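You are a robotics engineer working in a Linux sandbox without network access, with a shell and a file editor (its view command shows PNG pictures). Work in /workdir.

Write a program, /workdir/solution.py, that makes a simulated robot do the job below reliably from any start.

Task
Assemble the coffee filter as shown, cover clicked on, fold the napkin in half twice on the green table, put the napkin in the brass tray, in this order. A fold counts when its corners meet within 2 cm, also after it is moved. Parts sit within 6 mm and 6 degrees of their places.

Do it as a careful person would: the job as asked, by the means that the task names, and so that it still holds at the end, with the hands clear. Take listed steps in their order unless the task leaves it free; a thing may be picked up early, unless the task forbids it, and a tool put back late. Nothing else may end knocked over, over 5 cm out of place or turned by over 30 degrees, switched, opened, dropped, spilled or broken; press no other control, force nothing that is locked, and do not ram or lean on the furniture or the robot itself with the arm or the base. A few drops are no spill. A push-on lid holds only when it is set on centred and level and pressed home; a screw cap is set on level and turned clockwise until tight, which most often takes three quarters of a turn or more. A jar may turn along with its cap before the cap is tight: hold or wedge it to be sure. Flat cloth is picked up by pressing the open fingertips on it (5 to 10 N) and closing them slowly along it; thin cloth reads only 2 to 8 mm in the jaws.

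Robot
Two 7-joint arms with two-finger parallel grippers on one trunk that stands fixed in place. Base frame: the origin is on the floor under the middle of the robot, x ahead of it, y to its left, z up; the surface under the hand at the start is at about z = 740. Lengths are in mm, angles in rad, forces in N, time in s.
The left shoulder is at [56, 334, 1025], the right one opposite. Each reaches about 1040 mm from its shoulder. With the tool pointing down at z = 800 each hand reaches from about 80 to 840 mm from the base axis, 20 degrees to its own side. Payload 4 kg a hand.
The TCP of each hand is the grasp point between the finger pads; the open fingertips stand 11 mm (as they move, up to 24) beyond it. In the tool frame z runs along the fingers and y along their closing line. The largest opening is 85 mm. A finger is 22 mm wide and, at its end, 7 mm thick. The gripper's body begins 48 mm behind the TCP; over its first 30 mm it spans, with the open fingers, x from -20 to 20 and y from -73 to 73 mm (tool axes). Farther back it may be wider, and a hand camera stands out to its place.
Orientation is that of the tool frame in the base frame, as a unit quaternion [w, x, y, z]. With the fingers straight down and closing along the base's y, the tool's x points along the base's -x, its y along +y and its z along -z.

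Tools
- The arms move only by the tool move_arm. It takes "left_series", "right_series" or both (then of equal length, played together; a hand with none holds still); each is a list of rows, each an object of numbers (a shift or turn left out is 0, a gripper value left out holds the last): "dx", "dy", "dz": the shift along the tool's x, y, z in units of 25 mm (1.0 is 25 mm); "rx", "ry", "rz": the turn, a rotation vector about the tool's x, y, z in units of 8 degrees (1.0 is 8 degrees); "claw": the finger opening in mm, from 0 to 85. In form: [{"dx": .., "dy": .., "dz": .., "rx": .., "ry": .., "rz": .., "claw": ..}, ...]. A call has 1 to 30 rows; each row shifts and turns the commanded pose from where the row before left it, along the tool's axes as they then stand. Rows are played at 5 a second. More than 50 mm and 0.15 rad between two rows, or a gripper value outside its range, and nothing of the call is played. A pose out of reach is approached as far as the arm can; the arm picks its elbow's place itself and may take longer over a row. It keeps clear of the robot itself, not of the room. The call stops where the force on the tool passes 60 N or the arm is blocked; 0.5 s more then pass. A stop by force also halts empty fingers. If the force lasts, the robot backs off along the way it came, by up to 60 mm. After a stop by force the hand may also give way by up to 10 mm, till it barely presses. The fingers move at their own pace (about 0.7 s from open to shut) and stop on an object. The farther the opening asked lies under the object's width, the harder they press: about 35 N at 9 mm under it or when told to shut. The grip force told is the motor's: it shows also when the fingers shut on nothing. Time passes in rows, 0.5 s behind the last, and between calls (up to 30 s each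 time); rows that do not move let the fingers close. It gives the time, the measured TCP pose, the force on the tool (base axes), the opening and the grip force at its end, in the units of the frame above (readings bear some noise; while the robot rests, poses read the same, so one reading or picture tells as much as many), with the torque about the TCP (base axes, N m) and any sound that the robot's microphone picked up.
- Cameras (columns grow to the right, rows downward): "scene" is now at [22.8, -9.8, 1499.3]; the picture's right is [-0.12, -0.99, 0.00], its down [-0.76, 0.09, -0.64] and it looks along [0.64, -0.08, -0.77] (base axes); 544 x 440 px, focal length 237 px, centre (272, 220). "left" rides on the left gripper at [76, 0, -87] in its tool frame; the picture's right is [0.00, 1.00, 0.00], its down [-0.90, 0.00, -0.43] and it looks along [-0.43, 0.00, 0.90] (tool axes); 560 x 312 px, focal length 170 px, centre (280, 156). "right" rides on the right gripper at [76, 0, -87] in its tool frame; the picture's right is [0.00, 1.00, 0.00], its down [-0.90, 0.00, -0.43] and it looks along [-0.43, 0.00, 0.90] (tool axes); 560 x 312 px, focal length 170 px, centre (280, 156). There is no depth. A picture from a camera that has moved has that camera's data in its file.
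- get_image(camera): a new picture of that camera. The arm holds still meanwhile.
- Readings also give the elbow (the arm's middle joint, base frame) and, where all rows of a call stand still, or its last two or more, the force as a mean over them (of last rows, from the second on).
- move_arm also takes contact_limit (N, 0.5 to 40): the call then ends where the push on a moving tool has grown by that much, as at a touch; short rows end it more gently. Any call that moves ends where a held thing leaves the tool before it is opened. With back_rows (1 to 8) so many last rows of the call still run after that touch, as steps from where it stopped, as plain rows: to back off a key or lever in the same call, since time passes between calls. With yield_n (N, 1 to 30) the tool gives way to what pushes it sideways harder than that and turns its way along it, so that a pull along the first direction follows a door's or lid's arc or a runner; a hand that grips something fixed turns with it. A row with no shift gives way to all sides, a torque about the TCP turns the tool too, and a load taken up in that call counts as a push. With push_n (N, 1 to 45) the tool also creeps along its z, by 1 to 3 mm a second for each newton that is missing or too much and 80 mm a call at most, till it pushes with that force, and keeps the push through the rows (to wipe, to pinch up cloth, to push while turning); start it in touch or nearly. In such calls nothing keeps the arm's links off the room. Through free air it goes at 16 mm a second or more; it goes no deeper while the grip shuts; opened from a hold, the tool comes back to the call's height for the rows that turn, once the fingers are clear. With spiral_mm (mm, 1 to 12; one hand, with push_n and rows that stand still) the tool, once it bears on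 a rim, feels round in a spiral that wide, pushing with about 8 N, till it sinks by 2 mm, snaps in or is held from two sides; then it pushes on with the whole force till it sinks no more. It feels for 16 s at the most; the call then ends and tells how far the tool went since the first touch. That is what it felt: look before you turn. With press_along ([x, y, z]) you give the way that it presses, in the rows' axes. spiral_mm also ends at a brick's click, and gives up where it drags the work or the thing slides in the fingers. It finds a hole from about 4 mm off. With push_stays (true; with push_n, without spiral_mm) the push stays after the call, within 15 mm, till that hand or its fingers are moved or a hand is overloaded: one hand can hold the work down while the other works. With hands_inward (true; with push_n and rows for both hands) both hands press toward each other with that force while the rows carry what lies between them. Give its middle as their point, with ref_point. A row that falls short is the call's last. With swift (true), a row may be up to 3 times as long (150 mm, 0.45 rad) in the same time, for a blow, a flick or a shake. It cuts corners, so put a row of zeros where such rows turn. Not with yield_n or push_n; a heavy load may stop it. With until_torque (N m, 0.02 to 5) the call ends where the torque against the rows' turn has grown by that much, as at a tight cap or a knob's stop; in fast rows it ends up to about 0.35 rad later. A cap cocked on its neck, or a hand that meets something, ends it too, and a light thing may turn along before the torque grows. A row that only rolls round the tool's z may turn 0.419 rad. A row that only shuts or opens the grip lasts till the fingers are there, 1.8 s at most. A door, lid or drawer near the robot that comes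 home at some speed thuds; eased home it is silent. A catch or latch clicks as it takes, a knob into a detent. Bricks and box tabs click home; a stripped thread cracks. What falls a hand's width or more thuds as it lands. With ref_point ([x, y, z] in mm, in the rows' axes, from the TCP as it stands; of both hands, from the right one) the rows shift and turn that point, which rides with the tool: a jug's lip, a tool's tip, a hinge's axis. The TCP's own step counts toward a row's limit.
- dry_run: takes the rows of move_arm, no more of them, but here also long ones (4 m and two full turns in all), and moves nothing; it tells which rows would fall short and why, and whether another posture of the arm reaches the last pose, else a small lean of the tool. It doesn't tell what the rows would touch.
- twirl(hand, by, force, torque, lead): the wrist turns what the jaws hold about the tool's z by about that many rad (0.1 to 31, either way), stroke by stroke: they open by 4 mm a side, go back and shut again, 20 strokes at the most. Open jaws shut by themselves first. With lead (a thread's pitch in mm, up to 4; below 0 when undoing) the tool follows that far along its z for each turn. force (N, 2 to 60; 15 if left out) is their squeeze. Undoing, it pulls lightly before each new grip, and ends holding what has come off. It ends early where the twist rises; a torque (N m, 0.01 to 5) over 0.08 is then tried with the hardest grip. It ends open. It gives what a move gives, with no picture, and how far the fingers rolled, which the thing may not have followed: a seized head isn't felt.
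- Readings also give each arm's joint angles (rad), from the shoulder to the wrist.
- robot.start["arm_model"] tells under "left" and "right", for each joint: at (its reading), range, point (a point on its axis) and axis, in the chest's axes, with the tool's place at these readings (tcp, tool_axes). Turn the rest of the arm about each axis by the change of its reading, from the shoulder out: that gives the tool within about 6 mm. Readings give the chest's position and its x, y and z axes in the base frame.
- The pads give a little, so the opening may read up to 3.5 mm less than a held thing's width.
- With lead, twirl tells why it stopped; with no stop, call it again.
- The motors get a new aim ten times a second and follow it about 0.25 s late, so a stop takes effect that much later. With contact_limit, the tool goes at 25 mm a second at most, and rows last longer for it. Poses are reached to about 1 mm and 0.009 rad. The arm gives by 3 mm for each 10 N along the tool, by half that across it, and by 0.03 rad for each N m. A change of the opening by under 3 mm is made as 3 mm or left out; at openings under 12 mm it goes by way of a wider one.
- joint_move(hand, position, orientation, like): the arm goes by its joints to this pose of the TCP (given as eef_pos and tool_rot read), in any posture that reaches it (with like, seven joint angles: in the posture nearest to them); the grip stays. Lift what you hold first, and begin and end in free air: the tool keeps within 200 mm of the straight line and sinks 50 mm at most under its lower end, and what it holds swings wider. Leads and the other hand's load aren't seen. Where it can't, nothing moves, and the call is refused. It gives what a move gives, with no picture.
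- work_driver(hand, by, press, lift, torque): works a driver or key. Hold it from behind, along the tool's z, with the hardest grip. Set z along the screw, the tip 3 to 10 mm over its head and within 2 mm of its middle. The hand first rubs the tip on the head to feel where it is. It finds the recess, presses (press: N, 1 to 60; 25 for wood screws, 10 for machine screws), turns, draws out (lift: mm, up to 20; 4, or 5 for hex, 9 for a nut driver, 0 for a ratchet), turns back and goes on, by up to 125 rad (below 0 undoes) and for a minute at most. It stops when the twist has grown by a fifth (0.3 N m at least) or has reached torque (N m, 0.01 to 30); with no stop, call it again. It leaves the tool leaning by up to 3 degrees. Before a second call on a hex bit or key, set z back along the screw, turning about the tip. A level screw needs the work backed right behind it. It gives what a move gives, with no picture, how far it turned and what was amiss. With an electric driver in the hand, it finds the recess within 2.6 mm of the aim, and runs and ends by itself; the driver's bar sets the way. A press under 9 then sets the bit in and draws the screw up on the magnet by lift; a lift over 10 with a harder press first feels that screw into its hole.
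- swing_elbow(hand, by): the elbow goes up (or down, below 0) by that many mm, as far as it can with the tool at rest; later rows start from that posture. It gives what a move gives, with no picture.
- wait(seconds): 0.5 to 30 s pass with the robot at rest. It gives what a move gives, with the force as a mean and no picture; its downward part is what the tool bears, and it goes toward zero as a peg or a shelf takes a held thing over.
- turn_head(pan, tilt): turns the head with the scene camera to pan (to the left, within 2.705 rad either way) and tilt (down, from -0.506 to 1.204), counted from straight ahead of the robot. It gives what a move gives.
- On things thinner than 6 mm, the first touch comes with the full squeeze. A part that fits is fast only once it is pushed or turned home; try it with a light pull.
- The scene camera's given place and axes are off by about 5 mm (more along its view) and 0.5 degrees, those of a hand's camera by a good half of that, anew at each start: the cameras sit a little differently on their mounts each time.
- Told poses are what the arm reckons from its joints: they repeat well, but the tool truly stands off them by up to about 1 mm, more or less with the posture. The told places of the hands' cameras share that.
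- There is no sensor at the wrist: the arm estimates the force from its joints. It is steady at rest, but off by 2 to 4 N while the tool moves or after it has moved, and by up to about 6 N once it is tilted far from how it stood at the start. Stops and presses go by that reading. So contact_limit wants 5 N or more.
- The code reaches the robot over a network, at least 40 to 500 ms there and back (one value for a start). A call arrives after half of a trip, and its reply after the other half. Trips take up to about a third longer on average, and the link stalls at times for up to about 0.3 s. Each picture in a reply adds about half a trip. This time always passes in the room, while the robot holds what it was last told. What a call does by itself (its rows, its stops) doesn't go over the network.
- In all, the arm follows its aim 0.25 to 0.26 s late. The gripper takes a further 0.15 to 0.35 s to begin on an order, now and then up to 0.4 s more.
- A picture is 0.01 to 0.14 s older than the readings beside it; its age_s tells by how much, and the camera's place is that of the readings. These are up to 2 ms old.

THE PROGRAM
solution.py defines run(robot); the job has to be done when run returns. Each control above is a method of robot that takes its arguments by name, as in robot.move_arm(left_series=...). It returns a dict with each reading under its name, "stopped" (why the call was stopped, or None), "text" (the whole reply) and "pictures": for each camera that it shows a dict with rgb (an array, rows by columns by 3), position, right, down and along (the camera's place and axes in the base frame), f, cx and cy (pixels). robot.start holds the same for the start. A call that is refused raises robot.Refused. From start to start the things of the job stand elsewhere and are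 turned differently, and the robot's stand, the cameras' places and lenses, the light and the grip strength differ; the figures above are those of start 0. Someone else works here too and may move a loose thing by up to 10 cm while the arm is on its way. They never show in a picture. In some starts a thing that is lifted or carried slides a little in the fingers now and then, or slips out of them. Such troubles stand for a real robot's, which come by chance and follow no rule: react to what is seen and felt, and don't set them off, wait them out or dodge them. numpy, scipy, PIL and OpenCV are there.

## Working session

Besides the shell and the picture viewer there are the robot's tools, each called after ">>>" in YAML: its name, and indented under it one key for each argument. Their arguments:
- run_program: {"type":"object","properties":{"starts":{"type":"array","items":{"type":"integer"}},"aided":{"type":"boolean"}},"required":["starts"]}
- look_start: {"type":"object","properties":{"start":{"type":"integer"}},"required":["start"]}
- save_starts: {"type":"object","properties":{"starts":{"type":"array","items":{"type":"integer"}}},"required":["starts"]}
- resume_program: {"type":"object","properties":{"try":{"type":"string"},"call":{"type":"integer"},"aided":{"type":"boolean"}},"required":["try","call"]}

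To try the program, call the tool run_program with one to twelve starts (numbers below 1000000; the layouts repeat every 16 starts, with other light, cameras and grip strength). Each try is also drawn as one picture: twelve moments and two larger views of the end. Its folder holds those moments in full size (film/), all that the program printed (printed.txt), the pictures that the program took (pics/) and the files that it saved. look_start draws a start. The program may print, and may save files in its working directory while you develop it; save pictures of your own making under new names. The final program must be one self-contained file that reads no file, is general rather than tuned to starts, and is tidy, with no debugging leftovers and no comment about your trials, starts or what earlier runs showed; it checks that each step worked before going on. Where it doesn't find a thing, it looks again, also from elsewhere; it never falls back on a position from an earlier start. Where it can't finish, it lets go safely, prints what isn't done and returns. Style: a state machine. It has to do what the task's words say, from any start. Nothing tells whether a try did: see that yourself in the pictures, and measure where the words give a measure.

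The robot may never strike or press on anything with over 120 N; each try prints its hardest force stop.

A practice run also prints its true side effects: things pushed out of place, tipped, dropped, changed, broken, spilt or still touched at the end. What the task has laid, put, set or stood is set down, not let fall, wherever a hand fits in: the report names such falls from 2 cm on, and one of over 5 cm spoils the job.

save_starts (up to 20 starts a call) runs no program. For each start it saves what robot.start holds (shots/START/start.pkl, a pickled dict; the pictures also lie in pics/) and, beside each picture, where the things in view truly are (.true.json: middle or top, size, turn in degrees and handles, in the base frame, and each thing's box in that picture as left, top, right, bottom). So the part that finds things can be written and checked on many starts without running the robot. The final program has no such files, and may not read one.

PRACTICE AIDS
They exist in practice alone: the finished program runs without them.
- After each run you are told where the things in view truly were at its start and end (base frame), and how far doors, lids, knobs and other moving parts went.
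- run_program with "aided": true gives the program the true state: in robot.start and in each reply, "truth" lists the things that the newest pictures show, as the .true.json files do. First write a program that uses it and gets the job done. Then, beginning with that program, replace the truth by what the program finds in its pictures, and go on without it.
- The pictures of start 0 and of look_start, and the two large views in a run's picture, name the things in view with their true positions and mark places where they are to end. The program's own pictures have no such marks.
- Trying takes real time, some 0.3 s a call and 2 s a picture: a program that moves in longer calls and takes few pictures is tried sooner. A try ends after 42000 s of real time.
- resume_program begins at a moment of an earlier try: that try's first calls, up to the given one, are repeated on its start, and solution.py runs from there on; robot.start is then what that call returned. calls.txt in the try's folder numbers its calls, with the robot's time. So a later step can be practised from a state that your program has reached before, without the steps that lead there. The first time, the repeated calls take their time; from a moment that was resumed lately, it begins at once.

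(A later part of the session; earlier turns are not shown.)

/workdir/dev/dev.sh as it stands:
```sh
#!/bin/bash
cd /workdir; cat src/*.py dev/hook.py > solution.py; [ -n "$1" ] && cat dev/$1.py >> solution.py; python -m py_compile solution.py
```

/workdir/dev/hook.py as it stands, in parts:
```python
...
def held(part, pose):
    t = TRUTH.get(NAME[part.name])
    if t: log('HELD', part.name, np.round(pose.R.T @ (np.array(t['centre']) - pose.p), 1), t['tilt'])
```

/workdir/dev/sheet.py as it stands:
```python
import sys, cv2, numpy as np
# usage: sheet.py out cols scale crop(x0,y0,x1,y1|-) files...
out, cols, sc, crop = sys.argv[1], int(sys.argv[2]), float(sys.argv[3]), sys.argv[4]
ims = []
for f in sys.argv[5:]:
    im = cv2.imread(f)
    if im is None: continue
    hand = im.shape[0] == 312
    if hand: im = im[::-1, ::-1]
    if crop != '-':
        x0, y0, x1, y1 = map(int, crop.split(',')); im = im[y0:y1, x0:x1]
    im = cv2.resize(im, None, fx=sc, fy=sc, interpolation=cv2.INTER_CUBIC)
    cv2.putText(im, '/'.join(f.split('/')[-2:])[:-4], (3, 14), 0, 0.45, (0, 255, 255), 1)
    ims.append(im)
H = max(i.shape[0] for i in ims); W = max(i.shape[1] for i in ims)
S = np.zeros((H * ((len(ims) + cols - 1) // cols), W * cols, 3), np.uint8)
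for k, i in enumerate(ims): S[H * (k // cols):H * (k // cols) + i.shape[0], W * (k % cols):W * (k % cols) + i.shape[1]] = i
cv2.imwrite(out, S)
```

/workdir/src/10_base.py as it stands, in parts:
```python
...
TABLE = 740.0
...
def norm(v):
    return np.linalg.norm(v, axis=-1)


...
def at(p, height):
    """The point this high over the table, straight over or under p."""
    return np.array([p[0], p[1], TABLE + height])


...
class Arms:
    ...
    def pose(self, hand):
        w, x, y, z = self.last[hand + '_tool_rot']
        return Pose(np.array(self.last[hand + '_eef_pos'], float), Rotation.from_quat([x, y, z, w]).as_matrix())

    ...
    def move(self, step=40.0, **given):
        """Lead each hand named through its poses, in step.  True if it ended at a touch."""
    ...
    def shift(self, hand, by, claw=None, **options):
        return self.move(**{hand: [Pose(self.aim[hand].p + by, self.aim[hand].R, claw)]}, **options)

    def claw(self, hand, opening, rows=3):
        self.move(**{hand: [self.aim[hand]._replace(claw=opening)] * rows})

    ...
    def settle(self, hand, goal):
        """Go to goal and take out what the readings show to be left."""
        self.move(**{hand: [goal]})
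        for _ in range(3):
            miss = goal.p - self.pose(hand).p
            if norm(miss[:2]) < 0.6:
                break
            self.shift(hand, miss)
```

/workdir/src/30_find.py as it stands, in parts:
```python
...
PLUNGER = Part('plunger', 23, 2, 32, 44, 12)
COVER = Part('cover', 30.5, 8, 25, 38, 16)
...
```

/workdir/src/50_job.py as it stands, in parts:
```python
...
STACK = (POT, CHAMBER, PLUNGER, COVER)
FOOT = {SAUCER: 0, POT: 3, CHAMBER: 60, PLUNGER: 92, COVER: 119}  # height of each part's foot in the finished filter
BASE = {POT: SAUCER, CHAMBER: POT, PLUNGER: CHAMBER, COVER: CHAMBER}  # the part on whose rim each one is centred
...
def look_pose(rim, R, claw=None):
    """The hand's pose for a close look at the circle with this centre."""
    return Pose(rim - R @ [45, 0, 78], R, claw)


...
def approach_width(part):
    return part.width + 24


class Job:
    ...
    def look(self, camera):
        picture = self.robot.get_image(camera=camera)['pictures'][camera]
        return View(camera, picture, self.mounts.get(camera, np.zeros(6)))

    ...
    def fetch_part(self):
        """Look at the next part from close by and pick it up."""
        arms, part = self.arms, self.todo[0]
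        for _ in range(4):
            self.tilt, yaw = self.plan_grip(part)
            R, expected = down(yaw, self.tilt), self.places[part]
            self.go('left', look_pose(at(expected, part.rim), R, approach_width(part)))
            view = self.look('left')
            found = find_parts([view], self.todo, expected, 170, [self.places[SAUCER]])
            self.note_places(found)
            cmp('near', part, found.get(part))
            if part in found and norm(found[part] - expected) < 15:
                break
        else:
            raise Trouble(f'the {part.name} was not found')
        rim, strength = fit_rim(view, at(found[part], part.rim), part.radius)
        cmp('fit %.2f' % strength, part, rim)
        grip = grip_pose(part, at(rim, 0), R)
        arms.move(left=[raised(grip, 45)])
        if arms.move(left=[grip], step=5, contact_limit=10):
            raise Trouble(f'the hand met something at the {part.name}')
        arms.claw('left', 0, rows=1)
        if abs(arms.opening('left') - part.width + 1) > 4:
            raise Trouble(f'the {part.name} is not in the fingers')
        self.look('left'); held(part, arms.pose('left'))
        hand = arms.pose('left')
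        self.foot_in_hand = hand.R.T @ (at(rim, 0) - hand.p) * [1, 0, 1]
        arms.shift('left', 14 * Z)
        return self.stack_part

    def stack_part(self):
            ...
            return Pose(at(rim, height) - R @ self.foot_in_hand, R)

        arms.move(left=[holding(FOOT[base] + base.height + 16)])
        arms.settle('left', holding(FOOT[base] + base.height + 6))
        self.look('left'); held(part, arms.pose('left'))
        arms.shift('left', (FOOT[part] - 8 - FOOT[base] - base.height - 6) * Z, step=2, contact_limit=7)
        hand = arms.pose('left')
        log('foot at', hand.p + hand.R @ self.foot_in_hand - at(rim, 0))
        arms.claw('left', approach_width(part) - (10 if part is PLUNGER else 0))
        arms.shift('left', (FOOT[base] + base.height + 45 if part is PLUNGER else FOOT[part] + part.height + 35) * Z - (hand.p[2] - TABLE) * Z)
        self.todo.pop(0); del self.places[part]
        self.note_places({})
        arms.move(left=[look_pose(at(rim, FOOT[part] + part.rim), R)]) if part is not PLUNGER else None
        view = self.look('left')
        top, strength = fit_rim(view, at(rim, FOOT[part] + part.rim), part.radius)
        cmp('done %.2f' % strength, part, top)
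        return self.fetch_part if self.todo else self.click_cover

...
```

```bash
cd /workdir/runs/057_start9; python ../../dev/sheet.py /tmp/s.png 2 1.2 - p050.png p054.png p057.png p063.png p067.png p070.png
```

```text
(no output)
```

View /tmp/s.png

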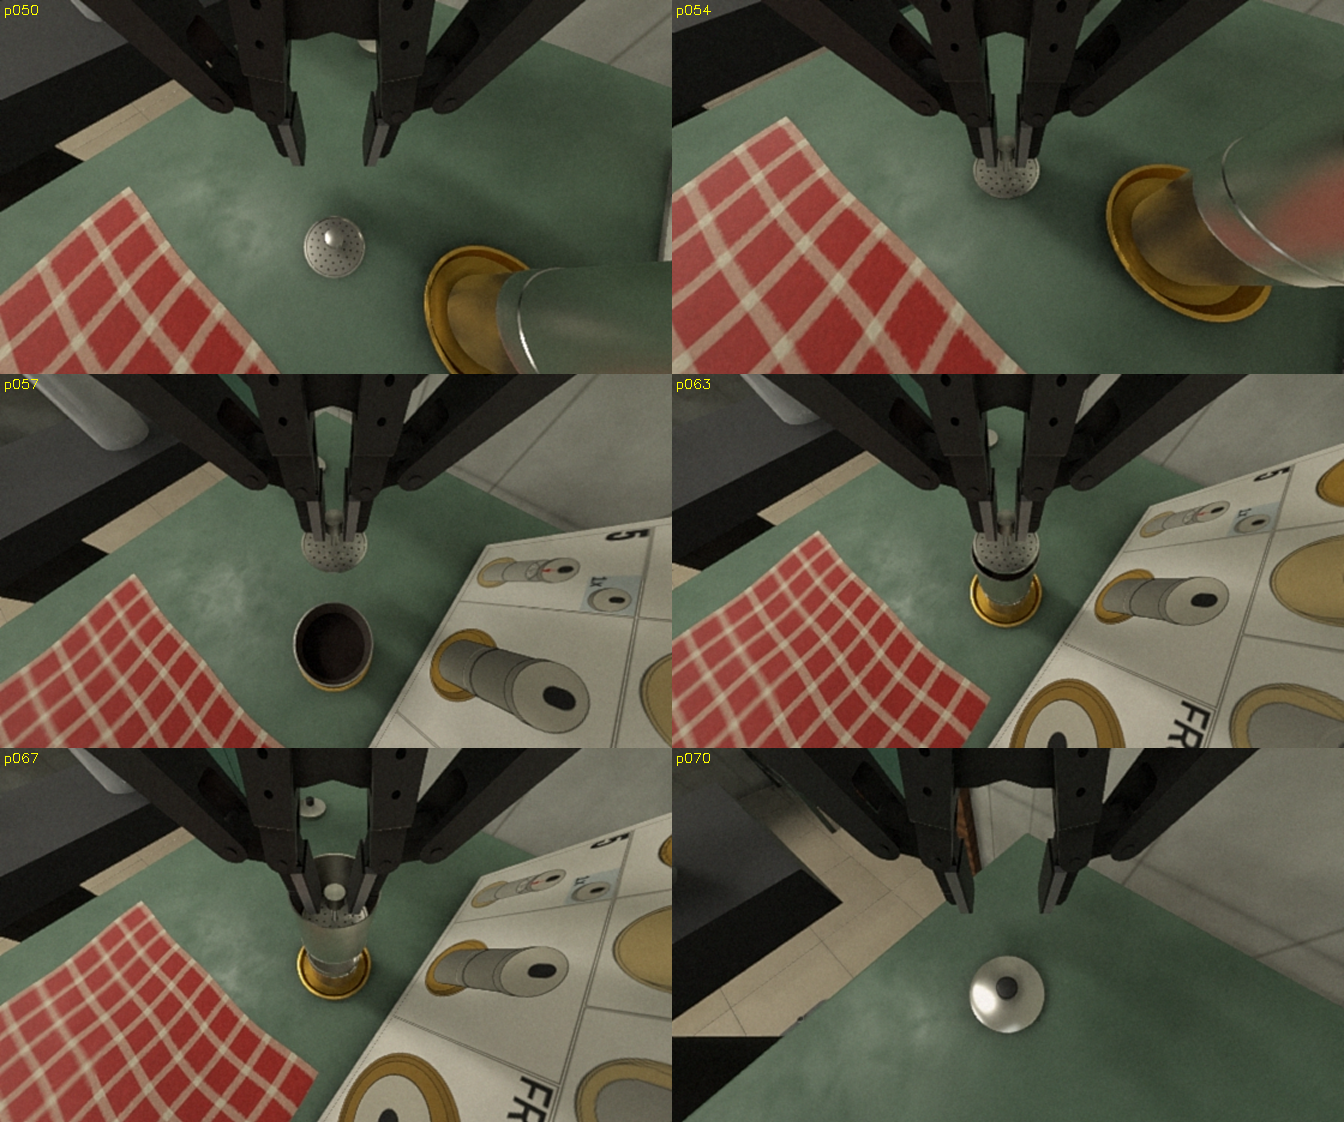

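```bash
cd /workdir/runs/057_start9; python ../../dev/sheet.py /tmp/s.png 4 2.2 205,60,355,280 p017.png p020.png p023.png p028.png p037.png p043.png p034.png p048.png p057.png p063.png p074.png p082.png; grep -E "PIC|CMP|HELD" log.txt | head -48 | cut -c1-100
```

```text
#3 PIC scene survey:610 run:760
#4 PIC left survey:611 run:760
#6 PIC left survey:619 run:760
#7 PIC right survey:620 run:760
#9 PIC left survey:623 run:760
#11 PIC left survey:623 run:760
CMP survey saucer [1. 0.] [740.0, 752.0] 0
CMP survey chamber [-1. -1.] [740.0, 806.0] 0
CMP survey cover [-1.  0.] [740.0, 765.0] 0
CMP survey plunger [-2.  1.] [740.0, 772.0] 0
CMP survey pot [-1.  0.] [740.0, 800.0] 0
#13 PIC left fetch_part:684 run:760
CMP near pot [0. 1.] [740.0, 800.0] 0
CMP fit 0.90 pot [-0.6  0.1] [740.0, 800.0] 0
#17 PIC left fetch_part:701 run:760
HELD pot [-0.5 -0.  18.8] 0
#20 PIC left stack_part:717 run:760
HELD pot [-0.8 -0.1 19. ] 0
CMP base 0.97 saucer [ 1.  -1.3] [740.0, 752.0] 0
#23 PIC left stack_part:727 run:760
HELD pot [-1.2  0.1 19.4] 0
#28 PIC left stack_part:736 run:760
CMP done 0.94 pot [-0.1 -0. ] [743.0, 803.0] 0
#30 PIC left fetch_part:684 run:760
CMP near chamber [0. 0.] [740.0, 806.0] 0
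CMP fit 0.99 chamber [-0.6 -0.8] [740.0, 806.0] 0
#34 PIC left fetch_part:701 run:760
HELD chamber [-0.4 -0.3 19.1] 0
#37 PIC left stack_part:717 run:760
HELD chamber [-1.3 -0.5 19.6] 0
CMP base 0.99 pot [-0.3 -0.5] [743.0, 803.0] 0
#43 PIC left stack_part:727 run:760
HELD chamber [-1.7 -0.3 18.7] 0
#48 PIC left stack_part:736 run:760
CMP done 0.91 chamber [ 0.  -1.4] [795.0, 861.0] 0
#50 PIC left fetch_part:684 run:760
CMP near plunger [-1. -1.] [740.0, 772.0] 0
CMP fit 0.88 plunger [-0.7  0.2] [740.0, 772.0] 0
#54 PIC left fetch_part:701 run:760
HELD plunger [-1.4 -0.4 28.1] 0
#57 PIC left stack_part:717 run:760
HELD plunger [-0.8 -1.  27.6] 0
CMP base 0.96 chamber [ 1.3 -1.6] [795.0, 861.0] 0
#63 PIC left stack_part:727 run:760
HELD plunger [-1.  -0.6 28. ] 0
#67 PIC left stack_part:736 run:760
CMP done 0.43 plunger [-2.8 -4.6] [863.0, 895.0] 0
#70 PIC left fetch_part:684 run:760
```

View /tmp/s.png

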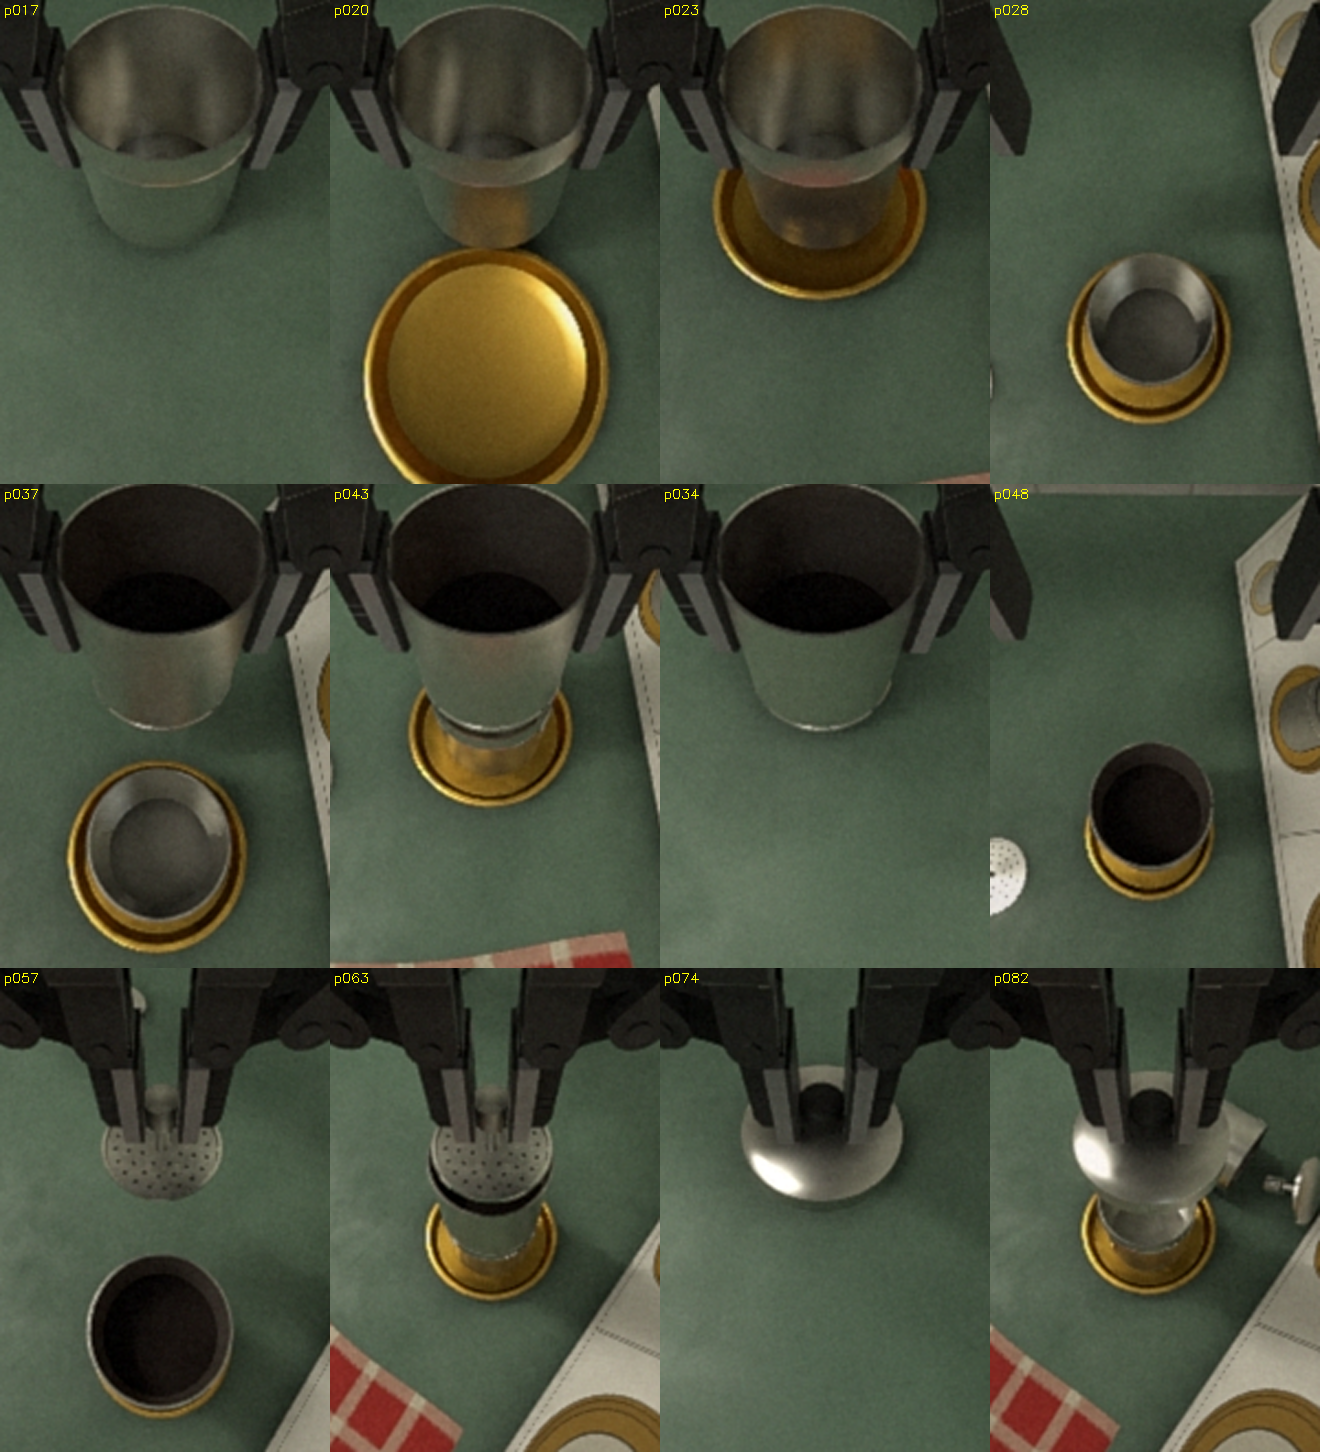

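```bash
cd /workdir
python - <<'E'
s = open('src/50_job.py').read()
s = s.replace("CHAMBER: 60, PLUNGER: 92, COVER: 119}", "CHAMBER: 55, PLUNGER: 87, COVER: 113}")
s = s.replace("""        arms.claw('left', approach_width(part) - (10 if part is PLUNGER else 0))
        arms.shift('left', (FOOT[base] + base.height + 45 if part is PLUNGER else FOOT[part] + part.height + 35) * Z - (hand.p[2] - TABLE) * Z)
""", """        arms.claw('left', part.width + (6 if part is PLUNGER else 16))
        arms.shift('left', 55 * Z)
""")
s = s.replace("arms.move(left=[look_pose(at(rim, FOOT[part] + part.rim), R)]) if part is not PLUNGER else None", "arms.move(left=[look_pose(at(rim, max(FOOT[part] + part.rim, FOOT[base] + base.rim)), R)])")
s = s.replace("""        arms.shift('left', 14 * Z)
""", """        arms.shift('left', 14 * Z)
        self.look('left'); held(part, arms.pose('left'))
""")
open('src/50_job.py', 'w').write(s)
s = open('src/10_base.py').read()
s = s.replace("""        for _ in range(3):
            miss = goal.p - self.pose(hand).p
            if norm(miss[:2]) < 0.6:
                break
            self.shift(hand, miss)
""", """        miss = goal.p - self.pose(hand).p
        if norm(miss[:2]) > 1.1:
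            self.shift(hand, 0.8 * miss)
""")
open('src/10_base.py', 'w').write(s)
E
dev/dev.sh
```

```text
(no output)
```

>>> run_program:
  starts: [0,2,1,3,4,5,6,7]
  aided: true

```text
start 0: the program crashed; ended at 24 s after 12 calls; force stops 0; side effects: none; picture: runs/058_start0/film.png
truly, at the start (base frame, mm): drip saucer middle [560.0, 142.0, 746.0], turned -93.0 degrees; filter pot middle [783.0, 162.0, 770.0], turned 178.0 degrees; coffee chamber middle [506.0, 315.0, 773.0], turned 84.0 degrees; plunger middle [662.0, 160.0, 756.0], turned -167.0 degrees; filter cover middle [599.0, 378.0, 752.0], turned -34.0 degrees; napkin middle [642.0, -95.0, 740.0], its own corners [[468.0, 85.0, 741.0], [465.0, -259.0, 741.0], [807.0, -268.0, 741.0], [810.0, 75.0, 741.0]], 100% lying open; green table top [713.0, -100.0, 740.0], turned -90.0 degrees; tray top [635.0, -484.0, 744.0], turned -67.0 degrees; brass tray middle [635.0, -484.0, 751.0], turned -67.0 degrees
truly, at the end (base frame, mm): drip saucer middle [560.0, 142.0, 746.0], turned -93.0 degrees; filter pot middle [783.0, 162.0, 770.0], turned 178.0 degrees; coffee chamber middle [506.0, 315.0, 773.0], turned 84.0 degrees; plunger middle [662.0, 160.0, 756.0], turned -167.0 degrees; filter cover middle [599.0, 378.0, 752.0], turned -34.0 degrees; napkin middle [642.0, -95.0, 740.0], its own corners [[468.0, 85.0, 741.0], [465.0, -259.0, 741.0], [807.0, -268.0, 741.0], [810.0, 75.0, 741.0]], 100% lying open; green table top [713.0, -100.0, 740.0], turned -90.0 degrees; tray top [635.0, -484.0, 744.0], turned -67.0 degrees; brass tray middle [635.0, -484.0, 751.0], turned -67.0 degrees; leaflet middle [941.0, 151.0, 873.0], turned -88.0 degrees; coffee beaker middle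 [880.0, -350.0, 775.0], turned 90.0 degrees
Traceback (most recent call last):
  File "solution.py", line 759, in run
    state = state()
  File "solution.py", line 679, in fetch_part
    self.tilt, yaw = self.plan_grip(part)
                     ~~~~~~~~~~~~~~^^^^^^
  File "solution.py", line 667, in plan_grip
    pick, yaw = self.best_yaw(lambda R: self.pick_poses(part, R), approach_width(part), tilt, [part], now)
                ~~~~~~~~~~~~~^^^^^^^^^^^^^^^^^^^^^^^^^^^^^^^^^^^^^^^^^^^^^^^^^^^^^^^^^^^^^^^^^^^^^^^^^^^^^
  File "solution.py", line 641, in best_yaw
    poses = poses_for(down(yaw, tilt))
  File "solution.py", line 667, in <lambda>
    pick, yaw = self.best_yaw(lambda R: self.pick_poses(part, R), approach_width(part), tilt, [part], now)
                                        ~~~~~~~~~~~~~~~^^^^^^^^^
  File "solution.py", line 649, in pick_poses
    grip = grip_pose(part, self.places[part], R)
                           ~~~~~~~~~~~^^^^^^
KeyError: Part(name='pot', radius=27, rim=60, height=60, grip=48, width=54)

start 2: the program ran to its end; ended at 143 s after 96 calls; force stops 0; side effects: none; picture: runs/058_start2/film.png
truly, at the start (base frame, mm): drip saucer middle [511.0, 274.0, 746.0], turned -9.0 degrees; filter pot middle [613.0, 517.0, 770.0], turned 45.0 degrees; coffee chamber middle [336.0, 542.0, 773.0], turned -177.0 degrees; plunger middle [393.0, 302.0, 756.0], turned -38.0 degrees; filter cover middle [289.0, 309.0, 752.0], turned 14.0 degrees; napkin middle [460.0, 22.0, 740.0], its own corners [[281.0, 197.0, 741.0], [289.0, -147.0, 741.0], [631.0, -145.0, 741.0], [622.0, 198.0, 741.0]], 100% lying open; green table top [562.0, 50.0, 740.0], turned -90.0 degrees; tray top [393.0, -333.0, 744.0], turned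 -97.0 degrees
truly, at the end (base frame, mm): drip saucer middle [511.0, 274.0, 746.0], turned -9.0 degrees; filter pot middle [512.0, 276.0, 773.0], turned 15.0 degrees; coffee chamber middle [512.0, 276.0, 828.0], turned 173.0 degrees; filter cover middle [512.0, 276.0, 865.0], turned 18.0 degrees; napkin middle [460.0, 22.0, 740.0], its own corners [[281.0, 197.0, 741.0], [289.0, -147.0, 741.0], [631.0, -145.0, 741.0], [622.0, 198.0, 741.0]], 100% lying open; green table top [562.0, 50.0, 740.0], turned -90.0 degrees; tray top [393.0, -333.0, 744.0], turned -97.0 degrees; leaflet middle [785.0, 298.0, 873.0], turned -91.0 degrees; brass tray middle [393.0, -333.0, 751.0], turned -97.0 degrees; cooling bowl middle [720.0, -320.0, 759.0], turned 90.0 degrees

start 1: the program crashed; ended at 20 s after 11 calls; force stops 0; side effects: none; picture: runs/058_start1/film.png
truly, at the start (base frame, mm): drip saucer middle [499.0, 452.0, 746.0], turned -81.0 degrees; filter pot middle [516.0, 212.0, 770.0], turned 29.0 degrees; coffee chamber middle [422.0, 184.0, 773.0], turned 107.0 degrees; plunger middle [626.0, 241.0, 756.0], turned 11.0 degrees; filter cover middle [482.0, 338.0, 752.0], turned -74.0 degrees; napkin middle [467.0, -62.0, 740.0], its own corners [[297.0, 121.0, 741.0], [287.0, -222.0, 741.0], [628.0, -239.0, 741.0], [638.0, 104.0, 741.0]], 100% lying open; green table top [613.0, -50.0, 740.0], turned -90.0 degrees; tray top [539.0, -443.0, 744.0], turned -86.0 degrees; leaflet middle [793.0, 295.0, 873.0], turned -96.0 degrees
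truly, at the end (base frame, mm): drip saucer middle [499.0, 452.0, 746.0], turned -81.0 degrees; filter pot middle [516.0, 212.0, 770.0], turned 29.0 degrees; coffee chamber middle [422.0, 184.0, 773.0], turned 107.0 degrees; plunger middle [626.0, 241.0, 756.0], turned 11.0 degrees; filter cover middle [482.0, 338.0, 752.0], turned -74.0 degrees; napkin middle [467.0, -62.0, 740.0], its own corners [[297.0, 121.0, 741.0], [287.0, -222.0, 741.0], [628.0, -239.0, 741.0], [638.0, 104.0, 741.0]], 100% lying open; green table top [613.0, -50.0, 740.0], turned -90.0 degrees; tray top [539.0, -443.0, 744.0], turned -86.0 degrees; brass tray middle [539.0, -443.0, 751.0], turned -86.0 degrees; cooling bowl middle [770.0, -420.0, 759.0], turned 90.0 degrees
Traceback (most recent call last):
  File "solution.py", line 759, in run
    state = state()
  File "solution.py", line 679, in fetch_part
    self.tilt, yaw = self.plan_grip(part)
                     ~~~~~~~~~~~~~~^^^^^^
  File "solution.py", line 668, in plan_grip
    put, _ = self.best_yaw(lambda R: self.put_poses(part, R), approach_width(part), tilt, [part, *self.built()], yaw)
             ~~~~~~~~~~~~~^^^^^^^^^^^^^^^^^^^^^^^^^^^^^^^^^^^^^^^^^^^^^^^^^^^^^^^^^^^^^^^^^^^^^^^^^^^^^^^^^^^^^^^^^^^
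  File "solution.py", line 641, in best_yaw
    poses = poses_for(down(yaw, tilt))
  File "solution.py", line 668, in <lambda>
    put, _ = self.best_yaw(lambda R: self.put_poses(part, R), approach_width(part), tilt, [part, *self.built()], yaw)
                                     ~~~~~~~~~~~~~~^^^^^^^^^
  File "solution.py", line 655, in put_poses
    over = grip_pose(part, at(self.places[SAUCER], top + 16), R)
                              ~~~~~~~~~~~^^^^^^^^
KeyError: Part(name='saucer', radius=44, rim=12, height=12, grip=None, width=None)

start 3: the program crashed; ended at 17 s after 11 calls; force stops 0; side effects: none; picture: runs/058_start3/film.png
truly, at the start (base frame, mm): drip saucer middle [575.0, 332.0, 746.0], turned 73.0 degrees; filter pot middle [495.0, 528.0, 770.0], turned -80.0 degrees; coffee chamber middle [699.0, 471.0, 773.0], turned -148.0 degrees; plunger middle [458.0, 310.0, 756.0], turned 103.0 degrees; filter cover middle [742.0, 297.0, 752.0], turned -177.0 degrees; napkin middle [619.0, 38.0, 740.0], its own corners [[452.0, 224.0, 741.0], [437.0, -120.0, 741.0], [778.0, -141.0, 741.0], [793.0, 202.0, 741.0]], 100% lying open; green table top [762.0, 50.0, 740.0], turned -90.0 degrees; tray top [597.0, -323.0, 744.0], turned -61.0 degrees
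truly, at the end (base frame, mm): drip saucer middle [575.0, 332.0, 746.0], turned 73.0 degrees; coffee chamber middle [699.0, 471.0, 773.0], turned -148.0 degrees; plunger middle [458.0, 310.0, 756.0], turned 103.0 degrees; filter cover middle [742.0, 297.0, 752.0], turned -177.0 degrees; napkin middle [619.0, 38.0, 740.0], its own corners [[452.0, 224.0, 741.0], [437.0, -120.0, 741.0], [778.0, -141.0, 741.0], [793.0, 202.0, 741.0]], 100% lying open; green table top [762.0, 50.0, 740.0], turned -90.0 degrees; tray top [597.0, -323.0, 744.0], turned -61.0 degrees; brass tray middle [597.0, -323.0, 751.0], turned -61.0 degrees; coffee beaker middle [930.0, -200.0, 775.0], turned 90.0 degrees; leaflet middle [922.0, 270.0, 873.0], turned -90.0 degrees
Traceback (most recent call last):
  File "solution.py", line 759, in run
    state = state()
  File "solution.py", line 679, in fetch_part
    self.tilt, yaw = self.plan_grip(part)
                     ~~~~~~~~~~~~~~^^^^^^
  File "solution.py", line 667, in plan_grip
    pick, yaw = self.best_yaw(lambda R: self.pick_poses(part, R), approach_width(part), tilt, [part], now)
                ~~~~~~~~~~~~~^^^^^^^^^^^^^^^^^^^^^^^^^^^^^^^^^^^^^^^^^^^^^^^^^^^^^^^^^^^^^^^^^^^^^^^^^^^^^
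  File "solution.py", line 641, in best_yaw
    poses = poses_for(down(yaw, tilt))
  File "solution.py", line 667, in <lambda>
    pick, yaw = self.best_yaw(lambda R: self.pick_poses(part, R), approach_width(part), tilt, [part], now)
                                        ~~~~~~~~~~~~~~~^^^^^^^^^
  File "solution.py", line 649, in pick_poses
    grip = grip_pose(part, self.places[part], R)
                           ~~~~~~~~~~~^^^^^^
KeyError: Part(name='pot', radius=27, rim=60, height=60, grip=48, width=54)

start 4: the program ran to its end; ended at 136 s after 89 calls; force stops 0; side effects: none; picture: runs/058_start4/film.png
truly, at the start (base frame, mm): drip saucer middle [728.0, 240.0, 746.0], turned 15.0 degrees; filter pot middle [697.0, 350.0, 770.0], turned 158.0 degrees; coffee chamber middle [605.0, 407.0, 773.0], turned -55.0 degrees; plunger middle [426.0, 239.0, 756.0], turned 177.0 degrees; filter cover middle [528.0, 292.0, 752.0], turned -119.0 degrees; napkin middle [609.0, -9.0, 740.0], its own corners [[456.0, 189.0, 741.0], [415.0, -152.0, 741.0], [754.0, -199.0, 741.0], [794.0, 141.0, 741.0]], 100% lying open; green table top [712.0, 0.0, 740.0], turned -90.0 degrees; tray top [607.0, -335.0, 744.0], turned -88.0 degrees; brass tray middle [607.0, -335.0, 751.0], turned -88.0 degrees; leaflet middle [914.0, 213.0, 873.0], turned -94.0 degrees; coffee beaker middle [880.0, -250.0, 775.0], turned 90.0 degrees
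truly, at the end (base frame, mm): drip saucer middle [760.0, 186.0, 746.0], turned 19.0 degrees; filter pot middle [727.0, 248.0, 770.0], turned 176.0 degrees; coffee chamber middle [727.0, 248.0, 825.0], turned -56.0 degrees; filter cover middle [727.0, 248.0, 862.0], turned -119.0 degrees; napkin middle [609.0, -9.0, 740.0], its own corners [[456.0, 189.0, 741.0], [415.0, -152.0, 741.0], [754.0, -199.0, 741.0], [794.0, 141.0, 741.0]], 100% lying open; green table top [712.0, 0.0, 740.0], turned -90.0 degrees; tray top [607.0, -335.0, 744.0], turned -88.0 degrees; leaflet middle [914.0, 213.0, 873.0], turned -94.0 degrees; brass tray middle [607.0, -335.0, 751.0], turned -88.0 degrees

start 5: the program crashed; ended at 47 s after 33 calls; force stops 0; side effects: none; picture: runs/058_start5/film.png
truly, at the start (base frame, mm): drip saucer middle [714.0, 286.0, 746.0], turned -125.0 degrees; filter pot middle [552.0, 267.0, 770.0], turned -129.0 degrees; coffee chamber middle [763.0, 389.0, 773.0], turned 90.0 degrees; plunger middle [546.0, 520.0, 756.0], turned 163.0 degrees; filter cover middle [564.0, 377.0, 752.0], turned -5.0 degrees; napkin middle [679.0, -12.0, 740.0], its own corners [[493.0, 155.0, 741.0], [515.0, -188.0, 741.0], [856.0, -172.0, 741.0], [834.0, 170.0, 744.0]], 100% lying open; green table top [763.0, 0.0, 740.0], turned -90.0 degrees; tray top [686.0, -401.0, 744.0], turned -76.0 degrees
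truly, at the end (base frame, mm): drip saucer middle [714.0, 286.0, 746.0], turned -125.0 degrees; filter pot middle [715.0, 283.0, 773.0], turned -129.0 degrees; coffee chamber middle [763.0, 389.0, 773.0], turned 90.0 degrees; plunger middle [546.0, 520.0, 756.0], turned 163.0 degrees; filter cover middle [564.0, 377.0, 752.0], turned -5.0 degrees; napkin middle [679.0, -12.0, 740.0], its own corners [[493.0, 155.0, 741.0], [515.0, -188.0, 741.0], [856.0, -172.0, 741.0], [834.0, 170.0, 744.0]], 100% lying open; green table top [763.0, 0.0, 740.0], turned -90.0 degrees; tray top [686.0, -401.0, 744.0], turned -76.0 degrees; leaflet middle [932.0, 352.0, 873.0], turned -92.0 degrees; brass tray middle [686.0, -401.0, 751.0], turned -76.0 degrees
Traceback (most recent call last):
  File "solution.py", line 759, in run
    state = state()
  File "solution.py", line 679, in fetch_part
    self.tilt, yaw = self.plan_grip(part)
                     ~~~~~~~~~~~~~~^^^^^^
  File "solution.py", line 667, in plan_grip
    pick, yaw = self.best_yaw(lambda R: self.pick_poses(part, R), approach_width(part), tilt, [part], now)
                ~~~~~~~~~~~~~^^^^^^^^^^^^^^^^^^^^^^^^^^^^^^^^^^^^^^^^^^^^^^^^^^^^^^^^^^^^^^^^^^^^^^^^^^^^^
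  File "solution.py", line 641, in best_yaw
    poses = poses_for(down(yaw, tilt))
  File "solution.py", line 667, in <lambda>
    pick, yaw = self.best_yaw(lambda R: self.pick_poses(part, R), approach_width(part), tilt, [part], now)
                                        ~~~~~~~~~~~~~~~^^^^^^^^^
  File "solution.py", line 649, in pick_poses
    grip = grip_pose(part, self.places[part], R)
                           ~~~~~~~~~~~^^^^^^
KeyError: Part(name='chamber', radius=27, rim=66, height=66, grip=52, width=54)

start 6: the program crashed; ended at 52 s after 39 calls; force stops 0; side effects: none; picture: runs/058_start6/film.png
truly, at the start (base frame, mm): drip saucer middle [481.0, 364.0, 746.0], turned -122.0 degrees; filter pot middle [501.0, 481.0, 770.0], turned -120.0 degrees; coffee chamber middle [355.0, 574.0, 773.0], turned -152.0 degrees; plunger middle [338.0, 322.0, 756.0], turned 61.0 degrees; filter cover middle [356.0, 462.0, 752.0], turned 78.0 degrees; napkin middle [458.0, 67.0, 740.0], its own corners [[314.0, 271.0, 741.0], [258.0, -68.0, 741.0], [594.0, -130.0, 741.0], [650.0, 209.0, 741.0]], 100% lying open; green table top [562.0, 50.0, 740.0], turned -90.0 degrees; tray top [428.0, -334.0, 744.0], turned -98.0 degrees
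truly, at the end (base frame, mm): drip saucer middle [480.0, 326.0, 746.0], turned -124.0 degrees; filter pot middle [483.0, 387.0, 777.0], turned -123.0 degrees; coffee chamber middle [394.0, 532.0, 773.0], turned -138.0 degrees; plunger middle [338.0, 322.0, 756.0], turned 61.0 degrees; filter cover middle [356.0, 462.0, 752.0], turned 78.0 degrees; napkin middle [458.0, 67.0, 740.0], its own corners [[314.0, 271.0, 741.0], [258.0, -68.0, 741.0], [594.0, -130.0, 741.0], [650.0, 209.0, 741.0]], 100% lying open; green table top [562.0, 50.0, 740.0], turned -90.0 degrees; tray top [428.0, -334.0, 744.0], turned -98.0 degrees; brass tray middle [428.0, -334.0, 751.0], turned -98.0 degrees; leaflet middle [756.0, 290.0, 873.0], turned -93.0 degrees; cooling bowl middle [720.0, -320.0, 759.0], turned 90.0 degrees
Traceback (most recent call last):
  File "solution.py", line 759, in run
    state = state()
  File "solution.py", line 715, in stack_part
    self.go('left', self.put_poses(part, R)[0], load, [part])
    ~~~~~~~^^^^^^^^^^^^^^^^^^^^^^^^^^^^^^^^^^^^^^^^^^^^^^^^^^
  File "solution.py", line 589, in go
    arms.travel(**{hand: over})
    ~~~~~~~~~~~^^^^^^^^^^^^^^^^
  File "solution.py", line 200, in travel
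    self.move(step=48, **{hand: self.route(hand, goal, count) for hand, goal in goals.items()})
    ~~~~~~~~~^^^^^^^^^^^^^^^^^^^^^^^^^^^^^^^^^^^^^^^^^^^^^^^^^^^^^^^^^^^^^^^^^^^^^^^^^^^^^^^^^^
  File "solution.py", line 144, in move
    if self.play({hand: poses[first:first + 30] for hand, poses in series.items()}, given):
       ~~~~~~~~~^^^^^^^^^^^^^^^^^^^^^^^^^^^^^^^^^^^^^^^^^^^^^^^^^^^^^^^^^^^^^^^^^^^^^^^^^^
  File "solution.py", line 160, in play
    raise Slipped('it slipped from the fingers')
<run_path>.Slipped: it slipped from the fingers

start 7: the program crashed; ended at 46 s after 30 calls; force stops 0; side effects: none; picture: runs/058_start7/film.png
truly, at the start (base frame, mm): drip saucer middle [467.0, 344.0, 746.0], turned -108.0 degrees; filter pot middle [318.0, 387.0, 770.0], turned 122.0 degrees; coffee chamber middle [621.0, 333.0, 773.0], turned -146.0 degrees; plunger middle [429.0, 522.0, 756.0], turned 36.0 degrees; filter cover middle [625.0, 448.0, 752.0], turned 146.0 degrees; napkin middle [457.0, 80.0, 740.0], its own corners [[304.0, 277.0, 741.0], [264.0, -64.0, 741.0], [602.0, -110.0, 741.0], [642.0, 231.0, 741.0]], 100% lying open; green table top [612.0, 100.0, 740.0], turned -90.0 degrees; tray top [561.0, -249.0, 744.0], turned -92.0 degrees; brass tray middle [561.0, -249.0, 751.0], turned -92.0 degrees
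truly, at the end (base frame, mm): drip saucer middle [467.0, 344.0, 746.0], turned -108.0 degrees; filter pot middle [467.0, 342.0, 773.0], turned 122.0 degrees; coffee chamber middle [621.0, 333.0, 773.0], turned -146.0 degrees; plunger middle [429.0, 522.0, 756.0], turned 36.0 degrees; filter cover middle [625.0, 448.0, 752.0], turned 146.0 degrees; napkin middle [457.0, 80.0, 740.0], its own corners [[304.0, 277.0, 741.0], [264.0, -64.0, 741.0], [602.0, -110.0, 741.0], [642.0, 231.0, 741.0]], 100% lying open; green table top [612.0, 100.0, 740.0], turned -90.0 degrees; tray top [561.0, -249.0, 744.0], turned -92.0 degrees; leaflet middle [812.0, 268.0, 873.0], turned -92.0 degrees; brass tray middle [561.0, -249.0, 751.0], turned -92.0 degrees
  return _methods._mean(a, axis=axis, dtype=dtype,
  ret = ret.dtype.type(ret / rcount)
Traceback (most recent call last):
  File "solution.py", line 759, in run
    state = state()
  File "solution.py", line 679, in fetch_part
    self.tilt, yaw = self.plan_grip(part)
                     ~~~~~~~~~~~~~~^^^^^^
  File "solution.py", line 667, in plan_grip
    pick, yaw = self.best_yaw(lambda R: self.pick_poses(part, R), approach_width(part), tilt, [part], now)
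                ~~~~~~~~~~~~~^^^^^^^^^^^^^^^^^^^^^^^^^^^^^^^^^^^^^^^^^^^^^^^^^^^^^^^^^^^^^^^^^^^^^^^^^^^^^
  File "solution.py", line 641, in best_yaw
    poses = poses_for(down(yaw, tilt))
  File "solution.py", line 667, in <lambda>
    pick, yaw = self.best_yaw(lambda R: self.pick_poses(part, R), approach_width(part), tilt, [part], now)
                                        ~~~~~~~~~~~~~~~^^^^^^^^^
  File "solution.py", line 649, in pick_poses
    grip = grip_pose(part, self.places[part], R)
                           ~~~~~~~~~~~^^^^^^
KeyError: Part(name='chamber', radius=27, rim=66, height=66, grip=52, width=54)
```

```bash
cd /workdir/runs; for s in 0 1 2 3 4 5 6 7; do echo "== $s"; grep -E "^calib|^edge|CMP survey" 058_start$s/log.txt | cut -c1-190 | awk '/CMP/{printf "%s %s %s %s; ", $3,$4,$5,$6; next}{print}'; echo; done
```

```text
== 0
calib 726 0.10366906864325642 {'left': [1.5, -0.4, 2.1, 0.0, -0.1, -0.1], 'right': [2.2, -0.2, -1.5, -0.1, -0.0, -0.0], 'scene': [0.6, -0.1, 2.2, -0.0, 0.4, 0.1]}
edge 362.0 [np.float64(363.2759765912805), np.float64(362.9452623797763), np.float64(362.8179527930263)] 360.5
saucer [-1. -1.] [740.0,; chamber [2. 0.] [740.0,; cover [-1. 0.] [740.0,; plunger [ 2. -1.]; pot None [740.0, 800.0]; 
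== 1
calib 709 0.08756219624777373 {'left': [0.7, -0.0, 1.7, -0.2, -0.2, -0.2], 'right': [2.0, -2.9, 0.2, -0.1, 0.0, 0.0], 'scene': [1.0, 1.3, -1.4, -0.0, -0.0, 0.2]}
edge 270.0 [np.float64(262.90690848739524), np.float64(260.77284003383994), np.float64(262.97498613066)] 260.5
saucer None [740.0, 752.0]; chamber None [740.0, 806.0]; cover None [740.0, 765.0]; plunger None [740.0, 772.0]; pot [-67. 99.] [740.0,; 
== 2
calib 705 0.1087353218867122 {'left': [0.1, -2.3, 0.9, -0.3, -0.4, 0.1], 'right': [2.9, -1.2, -1.8, 0.2, 0.2, -0.2], 'scene': [-0.5, -3.7, 2.8, -0.1, 0.4, 0.2]}
edge 210.0 [np.float64(209.40799476719508), np.float64(209.90445790697865), np.float64(210.47521898527395)] 209.5
saucer [1. 2.] [740.0,; chamber [-1. 1.] [740.0,; cover [-2. 0.] [740.0,; plunger [-1. 1.] [740.0,; pot [ 1. -1.]; 
== 3
calib 654 0.0931661591985744 {'left': [0.4, 1.4, 5.9, 0.0, -0.1, -0.1], 'right': [-0.0, 1.8, 0.5, -0.2, 0.0, 0.1], 'scene': [0.4, 2.4, 0.3, -0.2, -0.0, -0.1]}
edge 418.0 [np.float64(412.82542402932455), np.float64(410.5807694788596), np.float64(412.7186863905835)] 409.5
saucer [-2. 1.] [740.0,; chamber None [740.0, 806.0]; cover [-1. 0.] [740.0,; plunger [-2. -1.] [740.0,; pot None [740.0, 800.0]; 
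== 4
calib 692 0.10208733022075744 {'left': [-1.4, -0.7, -0.7, -0.4, -0.0, 0.0], 'right': [-2.1, 1.8, 4.6, 0.2, 0.2, 0.2], 'scene': [3.3, -5.1, 0.7, -0.0, -0.3, 0.1]}
edge 358.0 [np.float64(362.55455703245434), np.float64(362.4563638204638), np.float64(362.4509858326701)] 359.5
saucer [1. 1.] [740.0,; chamber [ 1. -1.]; cover [0. 0.] [740.0,; plunger [ 0. -1.]; pot [-1. -1.] [740.0,; 
== 5
calib 715 0.0981303517033858 {'left': [2.5, -0.5, -0.3, -0.2, 0.1, 0.0], 'right': [0.8, -1.6, 6.8, -0.2, 0.0, -0.0], 'scene': [2.3, 0.8, -1.0, -0.0, 0.5, 0.2]}
edge 410.0 [np.float64(410.92252153465006), np.float64(411.0876076103767), np.float64(411.0907278251142)] 410.5
saucer [-2. 0.] [740.0,; chamber None [740.0, 806.0]; cover [ 1. -1.]; plunger [-2. 0.] [740.0,; pot [-2. -2.] [740.0,; 
== 6
calib 694 0.07402641337362326 {'left': [4.5, 3.0, -0.1, -0.3, -0.0, 0.0], 'right': [-0.4, 3.3, -0.5, -0.0, 0.1, -0.1], 'scene': [-2.4, 0.1, 5.4, -0.1, -0.3, 0.3]}
edge 218.0 [np.float64(212.5809298608608), np.float64(211.94331656933832), np.float64(213.03465622545914)] 209.5
saucer [0. 0.] [740.0,; chamber [ 0. -3.]; cover [-1. -2.] [740.0,; plunger [-1. -3.] [740.0,; pot [-2. -3.] [740.0,; 
== 7
calib 719 0.08559119937260817 {'left': [-0.1, 0.7, 1.0, -0.0, -0.1, 0.1], 'right': [-0.6, 0.4, 5.4, 0.1, -0.1, -0.1], 'scene': [-0.5, 2.5, -2.4, -0.3, 0.3, -0.5]}
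edge 270.0 [None, None, None] 259.5
saucer [ 0. -2.]; chamber None [740.0, 806.0]; cover [ 1. -1.]; plunger [-1. 0.] [740.0,; pot [2. 0.] [740.0,; 
```

```bash
cd /workdir/runs; for s in 2 4 6; do echo "== $s"; grep -E "CMP [nfbd]|HELD|foot at|knob|\|" 058_start$s/log.txt | cut -c1-110; done
```

```text
== 2
CMP near pot [-1.  0.] [740.0, 800.0] 0
CMP fit 0.93 pot [ 0.1 -0.6] [740.0, 800.0] 0
HELD pot [-1.1  0.5 20. ] 0
HELD pot [-0.7  0.4 19.2] 0
HELD pot [-0.7  0.1 19.6] 0
CMP base 0.99 saucer [0.4 1.1] [740.0, 752.0] 0
HELD pot [-0.4 -0.3 19.6] 0
    | stopped in row 12 (left hand): the force on the tool changed by as much as was asked; the commanded pose
foot at [-1.01323904 -0.03582661  2.9916421 ]
CMP done 0.93 pot [-0.4  0.2] [743.0, 803.0] 0
CMP near chamber [0. 2.] [740.0, 806.0] 0
CMP fit 1.00 chamber [-0.3  0.6] [740.0, 806.0] 0
HELD chamber [ 0.3 -0.  19.3] 0
HELD chamber [ 0.8  0.7 18.8] 0
HELD chamber [ 1.   0.1 19.4] 0
CMP base 0.99 pot [-0.8  0.7] [743.0, 803.0] 0
HELD chamber [ 0.7  0.  19.1] 0
    | stopped in row 10 (left hand): the force on the tool changed by as much as was asked; the commanded pose
foot at [ 1.13947107 -0.75510853 54.79618172]
CMP done 1.00 chamber [-0.1 -0.2] [795.0, 861.0] 0
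CMP near plunger [ 0. -1.] [740.0, 772.0] 0
CMP fit 0.92 plunger [ 0.1 -0.7] [740.0, 772.0] 0
HELD plunger [ 0.9 -0.2 28.1] 0
HELD plunger [ 0.8 -0.1 28.4] 0
HELD plunger [ 0.6 -0.2 27.7] 0
CMP base 1.00 chamber [0.2 0.2] [795.0, 861.0] 0
HELD plunger [ 0.6 -0.3 28.7] 0
    | stopped in row 24 (left hand): the force on the tool changed by as much as was asked; the commanded pose
foot at [-0.21237695 -0.21237648 87.0996639 ]
CMP done 0.98 plunger [ 0.1 -0.8] [827.0, 859.0] 0
CMP near cover [ 0. -1.] [740.0, 765.0] 0
CMP fit 0.77 cover [ 0.1 -0.1] [740.0, 765.0] 0
HELD cover [-0.8 -0.1 25.6] 0
HELD cover [-1.2  0.3 25.6] 0
HELD cover [-1.4 -0.3 27.3] 0
CMP base 0.99 chamber [0.2 0.1] [795.0, 861.0] 0
HELD cover [-1.1 -0.4 28.2] 0
    | stopped in row 8 (left hand): the force on the tool changed by as much as was asked; the commanded pose 
foot at [3.88684022e-01 9.57705465e-02 1.15800089e+02]
CMP done 0.93 cover [-1.1  0.7] [854.0, 879.0] 0
    | stopped in row 7 (left hand): the force on the tool changed by as much as was asked; the commanded pose 
knob [ 0.58593365 -0.90102262  1.09572823]
    | heard: snap
knob [ 4.60515175 -3.65382639 -0.74986455]
== 4
CMP near pot [0. 0.] [740.0, 800.0] 0
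CMP fit 0.93 pot [-0.6  0. ] [740.0, 800.0] 0
HELD pot [-0.4 -0.2 18. ] 0
HELD pot [-0.3 -0.7 16.1] 0
HELD pot [-7.1 -0.1 46.5] 0
CMP base 0.97 saucer [ 0.7 -0.5] [740.0, 752.0] 0
HELD pot [-9.2 -0.1 43. ] 0
foot at [ 1.87702678 -1.2413143   4.50084585]
CMP done 0.87 pot [ 1.  -1.3] [740.0, 800.0] 0
CMP near chamber [-1.  0.] [740.0, 806.0] 0
CMP fit 0.99 chamber [0.2 0.6] [740.0, 806.0] 0
HELD chamber [ 0.2 -0.6 19.7] 0
HELD chamber [ 1.4 -0.6 19. ] 0
HELD chamber [ 0.9 -0.2 19.5] 0
CMP base 0.88 pot [ 0.4 -1. ] [740.0, 800.0] 0
HELD chamber [ 1.1 -0.1 19.3] 0
    | stopped in row 11 (left hand): the force on the tool changed by as much as was asked; the commanded pose
foot at [-0.1660234   0.83507913 52.19972982]
CMP done 0.94 chamber [0.4 0.2] [792.0, 858.0] 0
CMP near plunger [1. 0.] [740.0, 772.0] 0
CMP fit 0.92 plunger [-0.2  1. ] [740.0, 772.0] 0
HELD plunger [-0.4  0.1 27.5] 0
HELD plunger [-0.5  0.6 27.5] 0
HELD plunger [-0.1  0.1 26.9] 0
CMP base 0.90 chamber [0.3 0.4] [792.0, 858.0] 0
HELD plunger [-0.4 -0.1 26.6] 0
    | stopped in row 24 (left hand): the force on the tool changed by as much as was asked; the commanded pose
foot at [ 0.10311358 -0.17322129 83.90115114]
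CMP done 0.93 plunger [-0.7 -1.4] [824.0, 856.0] 0
CMP near cover [-1.  2.] [740.0, 765.0] 0
CMP fit 0.64 cover [2.1 0.7] [740.0, 765.0] 0
HELD cover [-0.4 -0.6 24.9] 0
HELD cover [-0.7 -0.3 25. ] 0
HELD cover [-0.8 -0.2 25.7] 0
CMP base 0.86 chamber [-0.5  0.8] [792.0, 858.0] 0
HELD cover [-0.3  0.4 25. ] 0
    | stopped in row 11 (left hand): the force on the tool changed by as much as was asked; the commanded pose
foot at [-8.80493004e-02 -1.62488194e-01  1.11100854e+02]
CMP done 0.62 cover [-0.5 -2.7] [851.0, 876.0] 0
    | stopped in row 8 (left hand): the force on the tool changed by as much as was asked; the commanded pose 
knob [ 0.26502199 -0.10093648 -2.530581  ]
    | heard: snap
knob [ 4.73146158 -0.54695864 -3.62130978]
== 6
CMP near pot [-1. -2.] [740.0, 800.0] 0
CMP fit 0.91 pot [-0.1 -0.3] [740.0, 800.0] 0
HELD pot [-1.9 -0.5 18.4] 0
HELD pot [-1.   0.4 19. ] 0
HELD pot [-7.6  0.1 41.1] 16
CMP base 0.88 saucer [ 0.  -0.9] [740.0, 752.0] 0
HELD pot [-11.4   0.3  31. ] 16
foot at [ 1.61598579 -0.53935792 -3.17862536]
CMP done 0.34 pot [ -5.3 -31.4] [736.0, 819.0] 21
CMP near chamber [ 1. -2.] [740.0, 806.0] 0
CMP fit 0.95 chamber [-0.3 -0.4] [740.0, 806.0] 0
HELD chamber [-0.9 -0.4 19.5] 0
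HELD chamber [-0.8 -0.5 19.9] 0
    | stopped in row 4 (left hand): the held thing left the tool; the commanded pose is now the measured one
```

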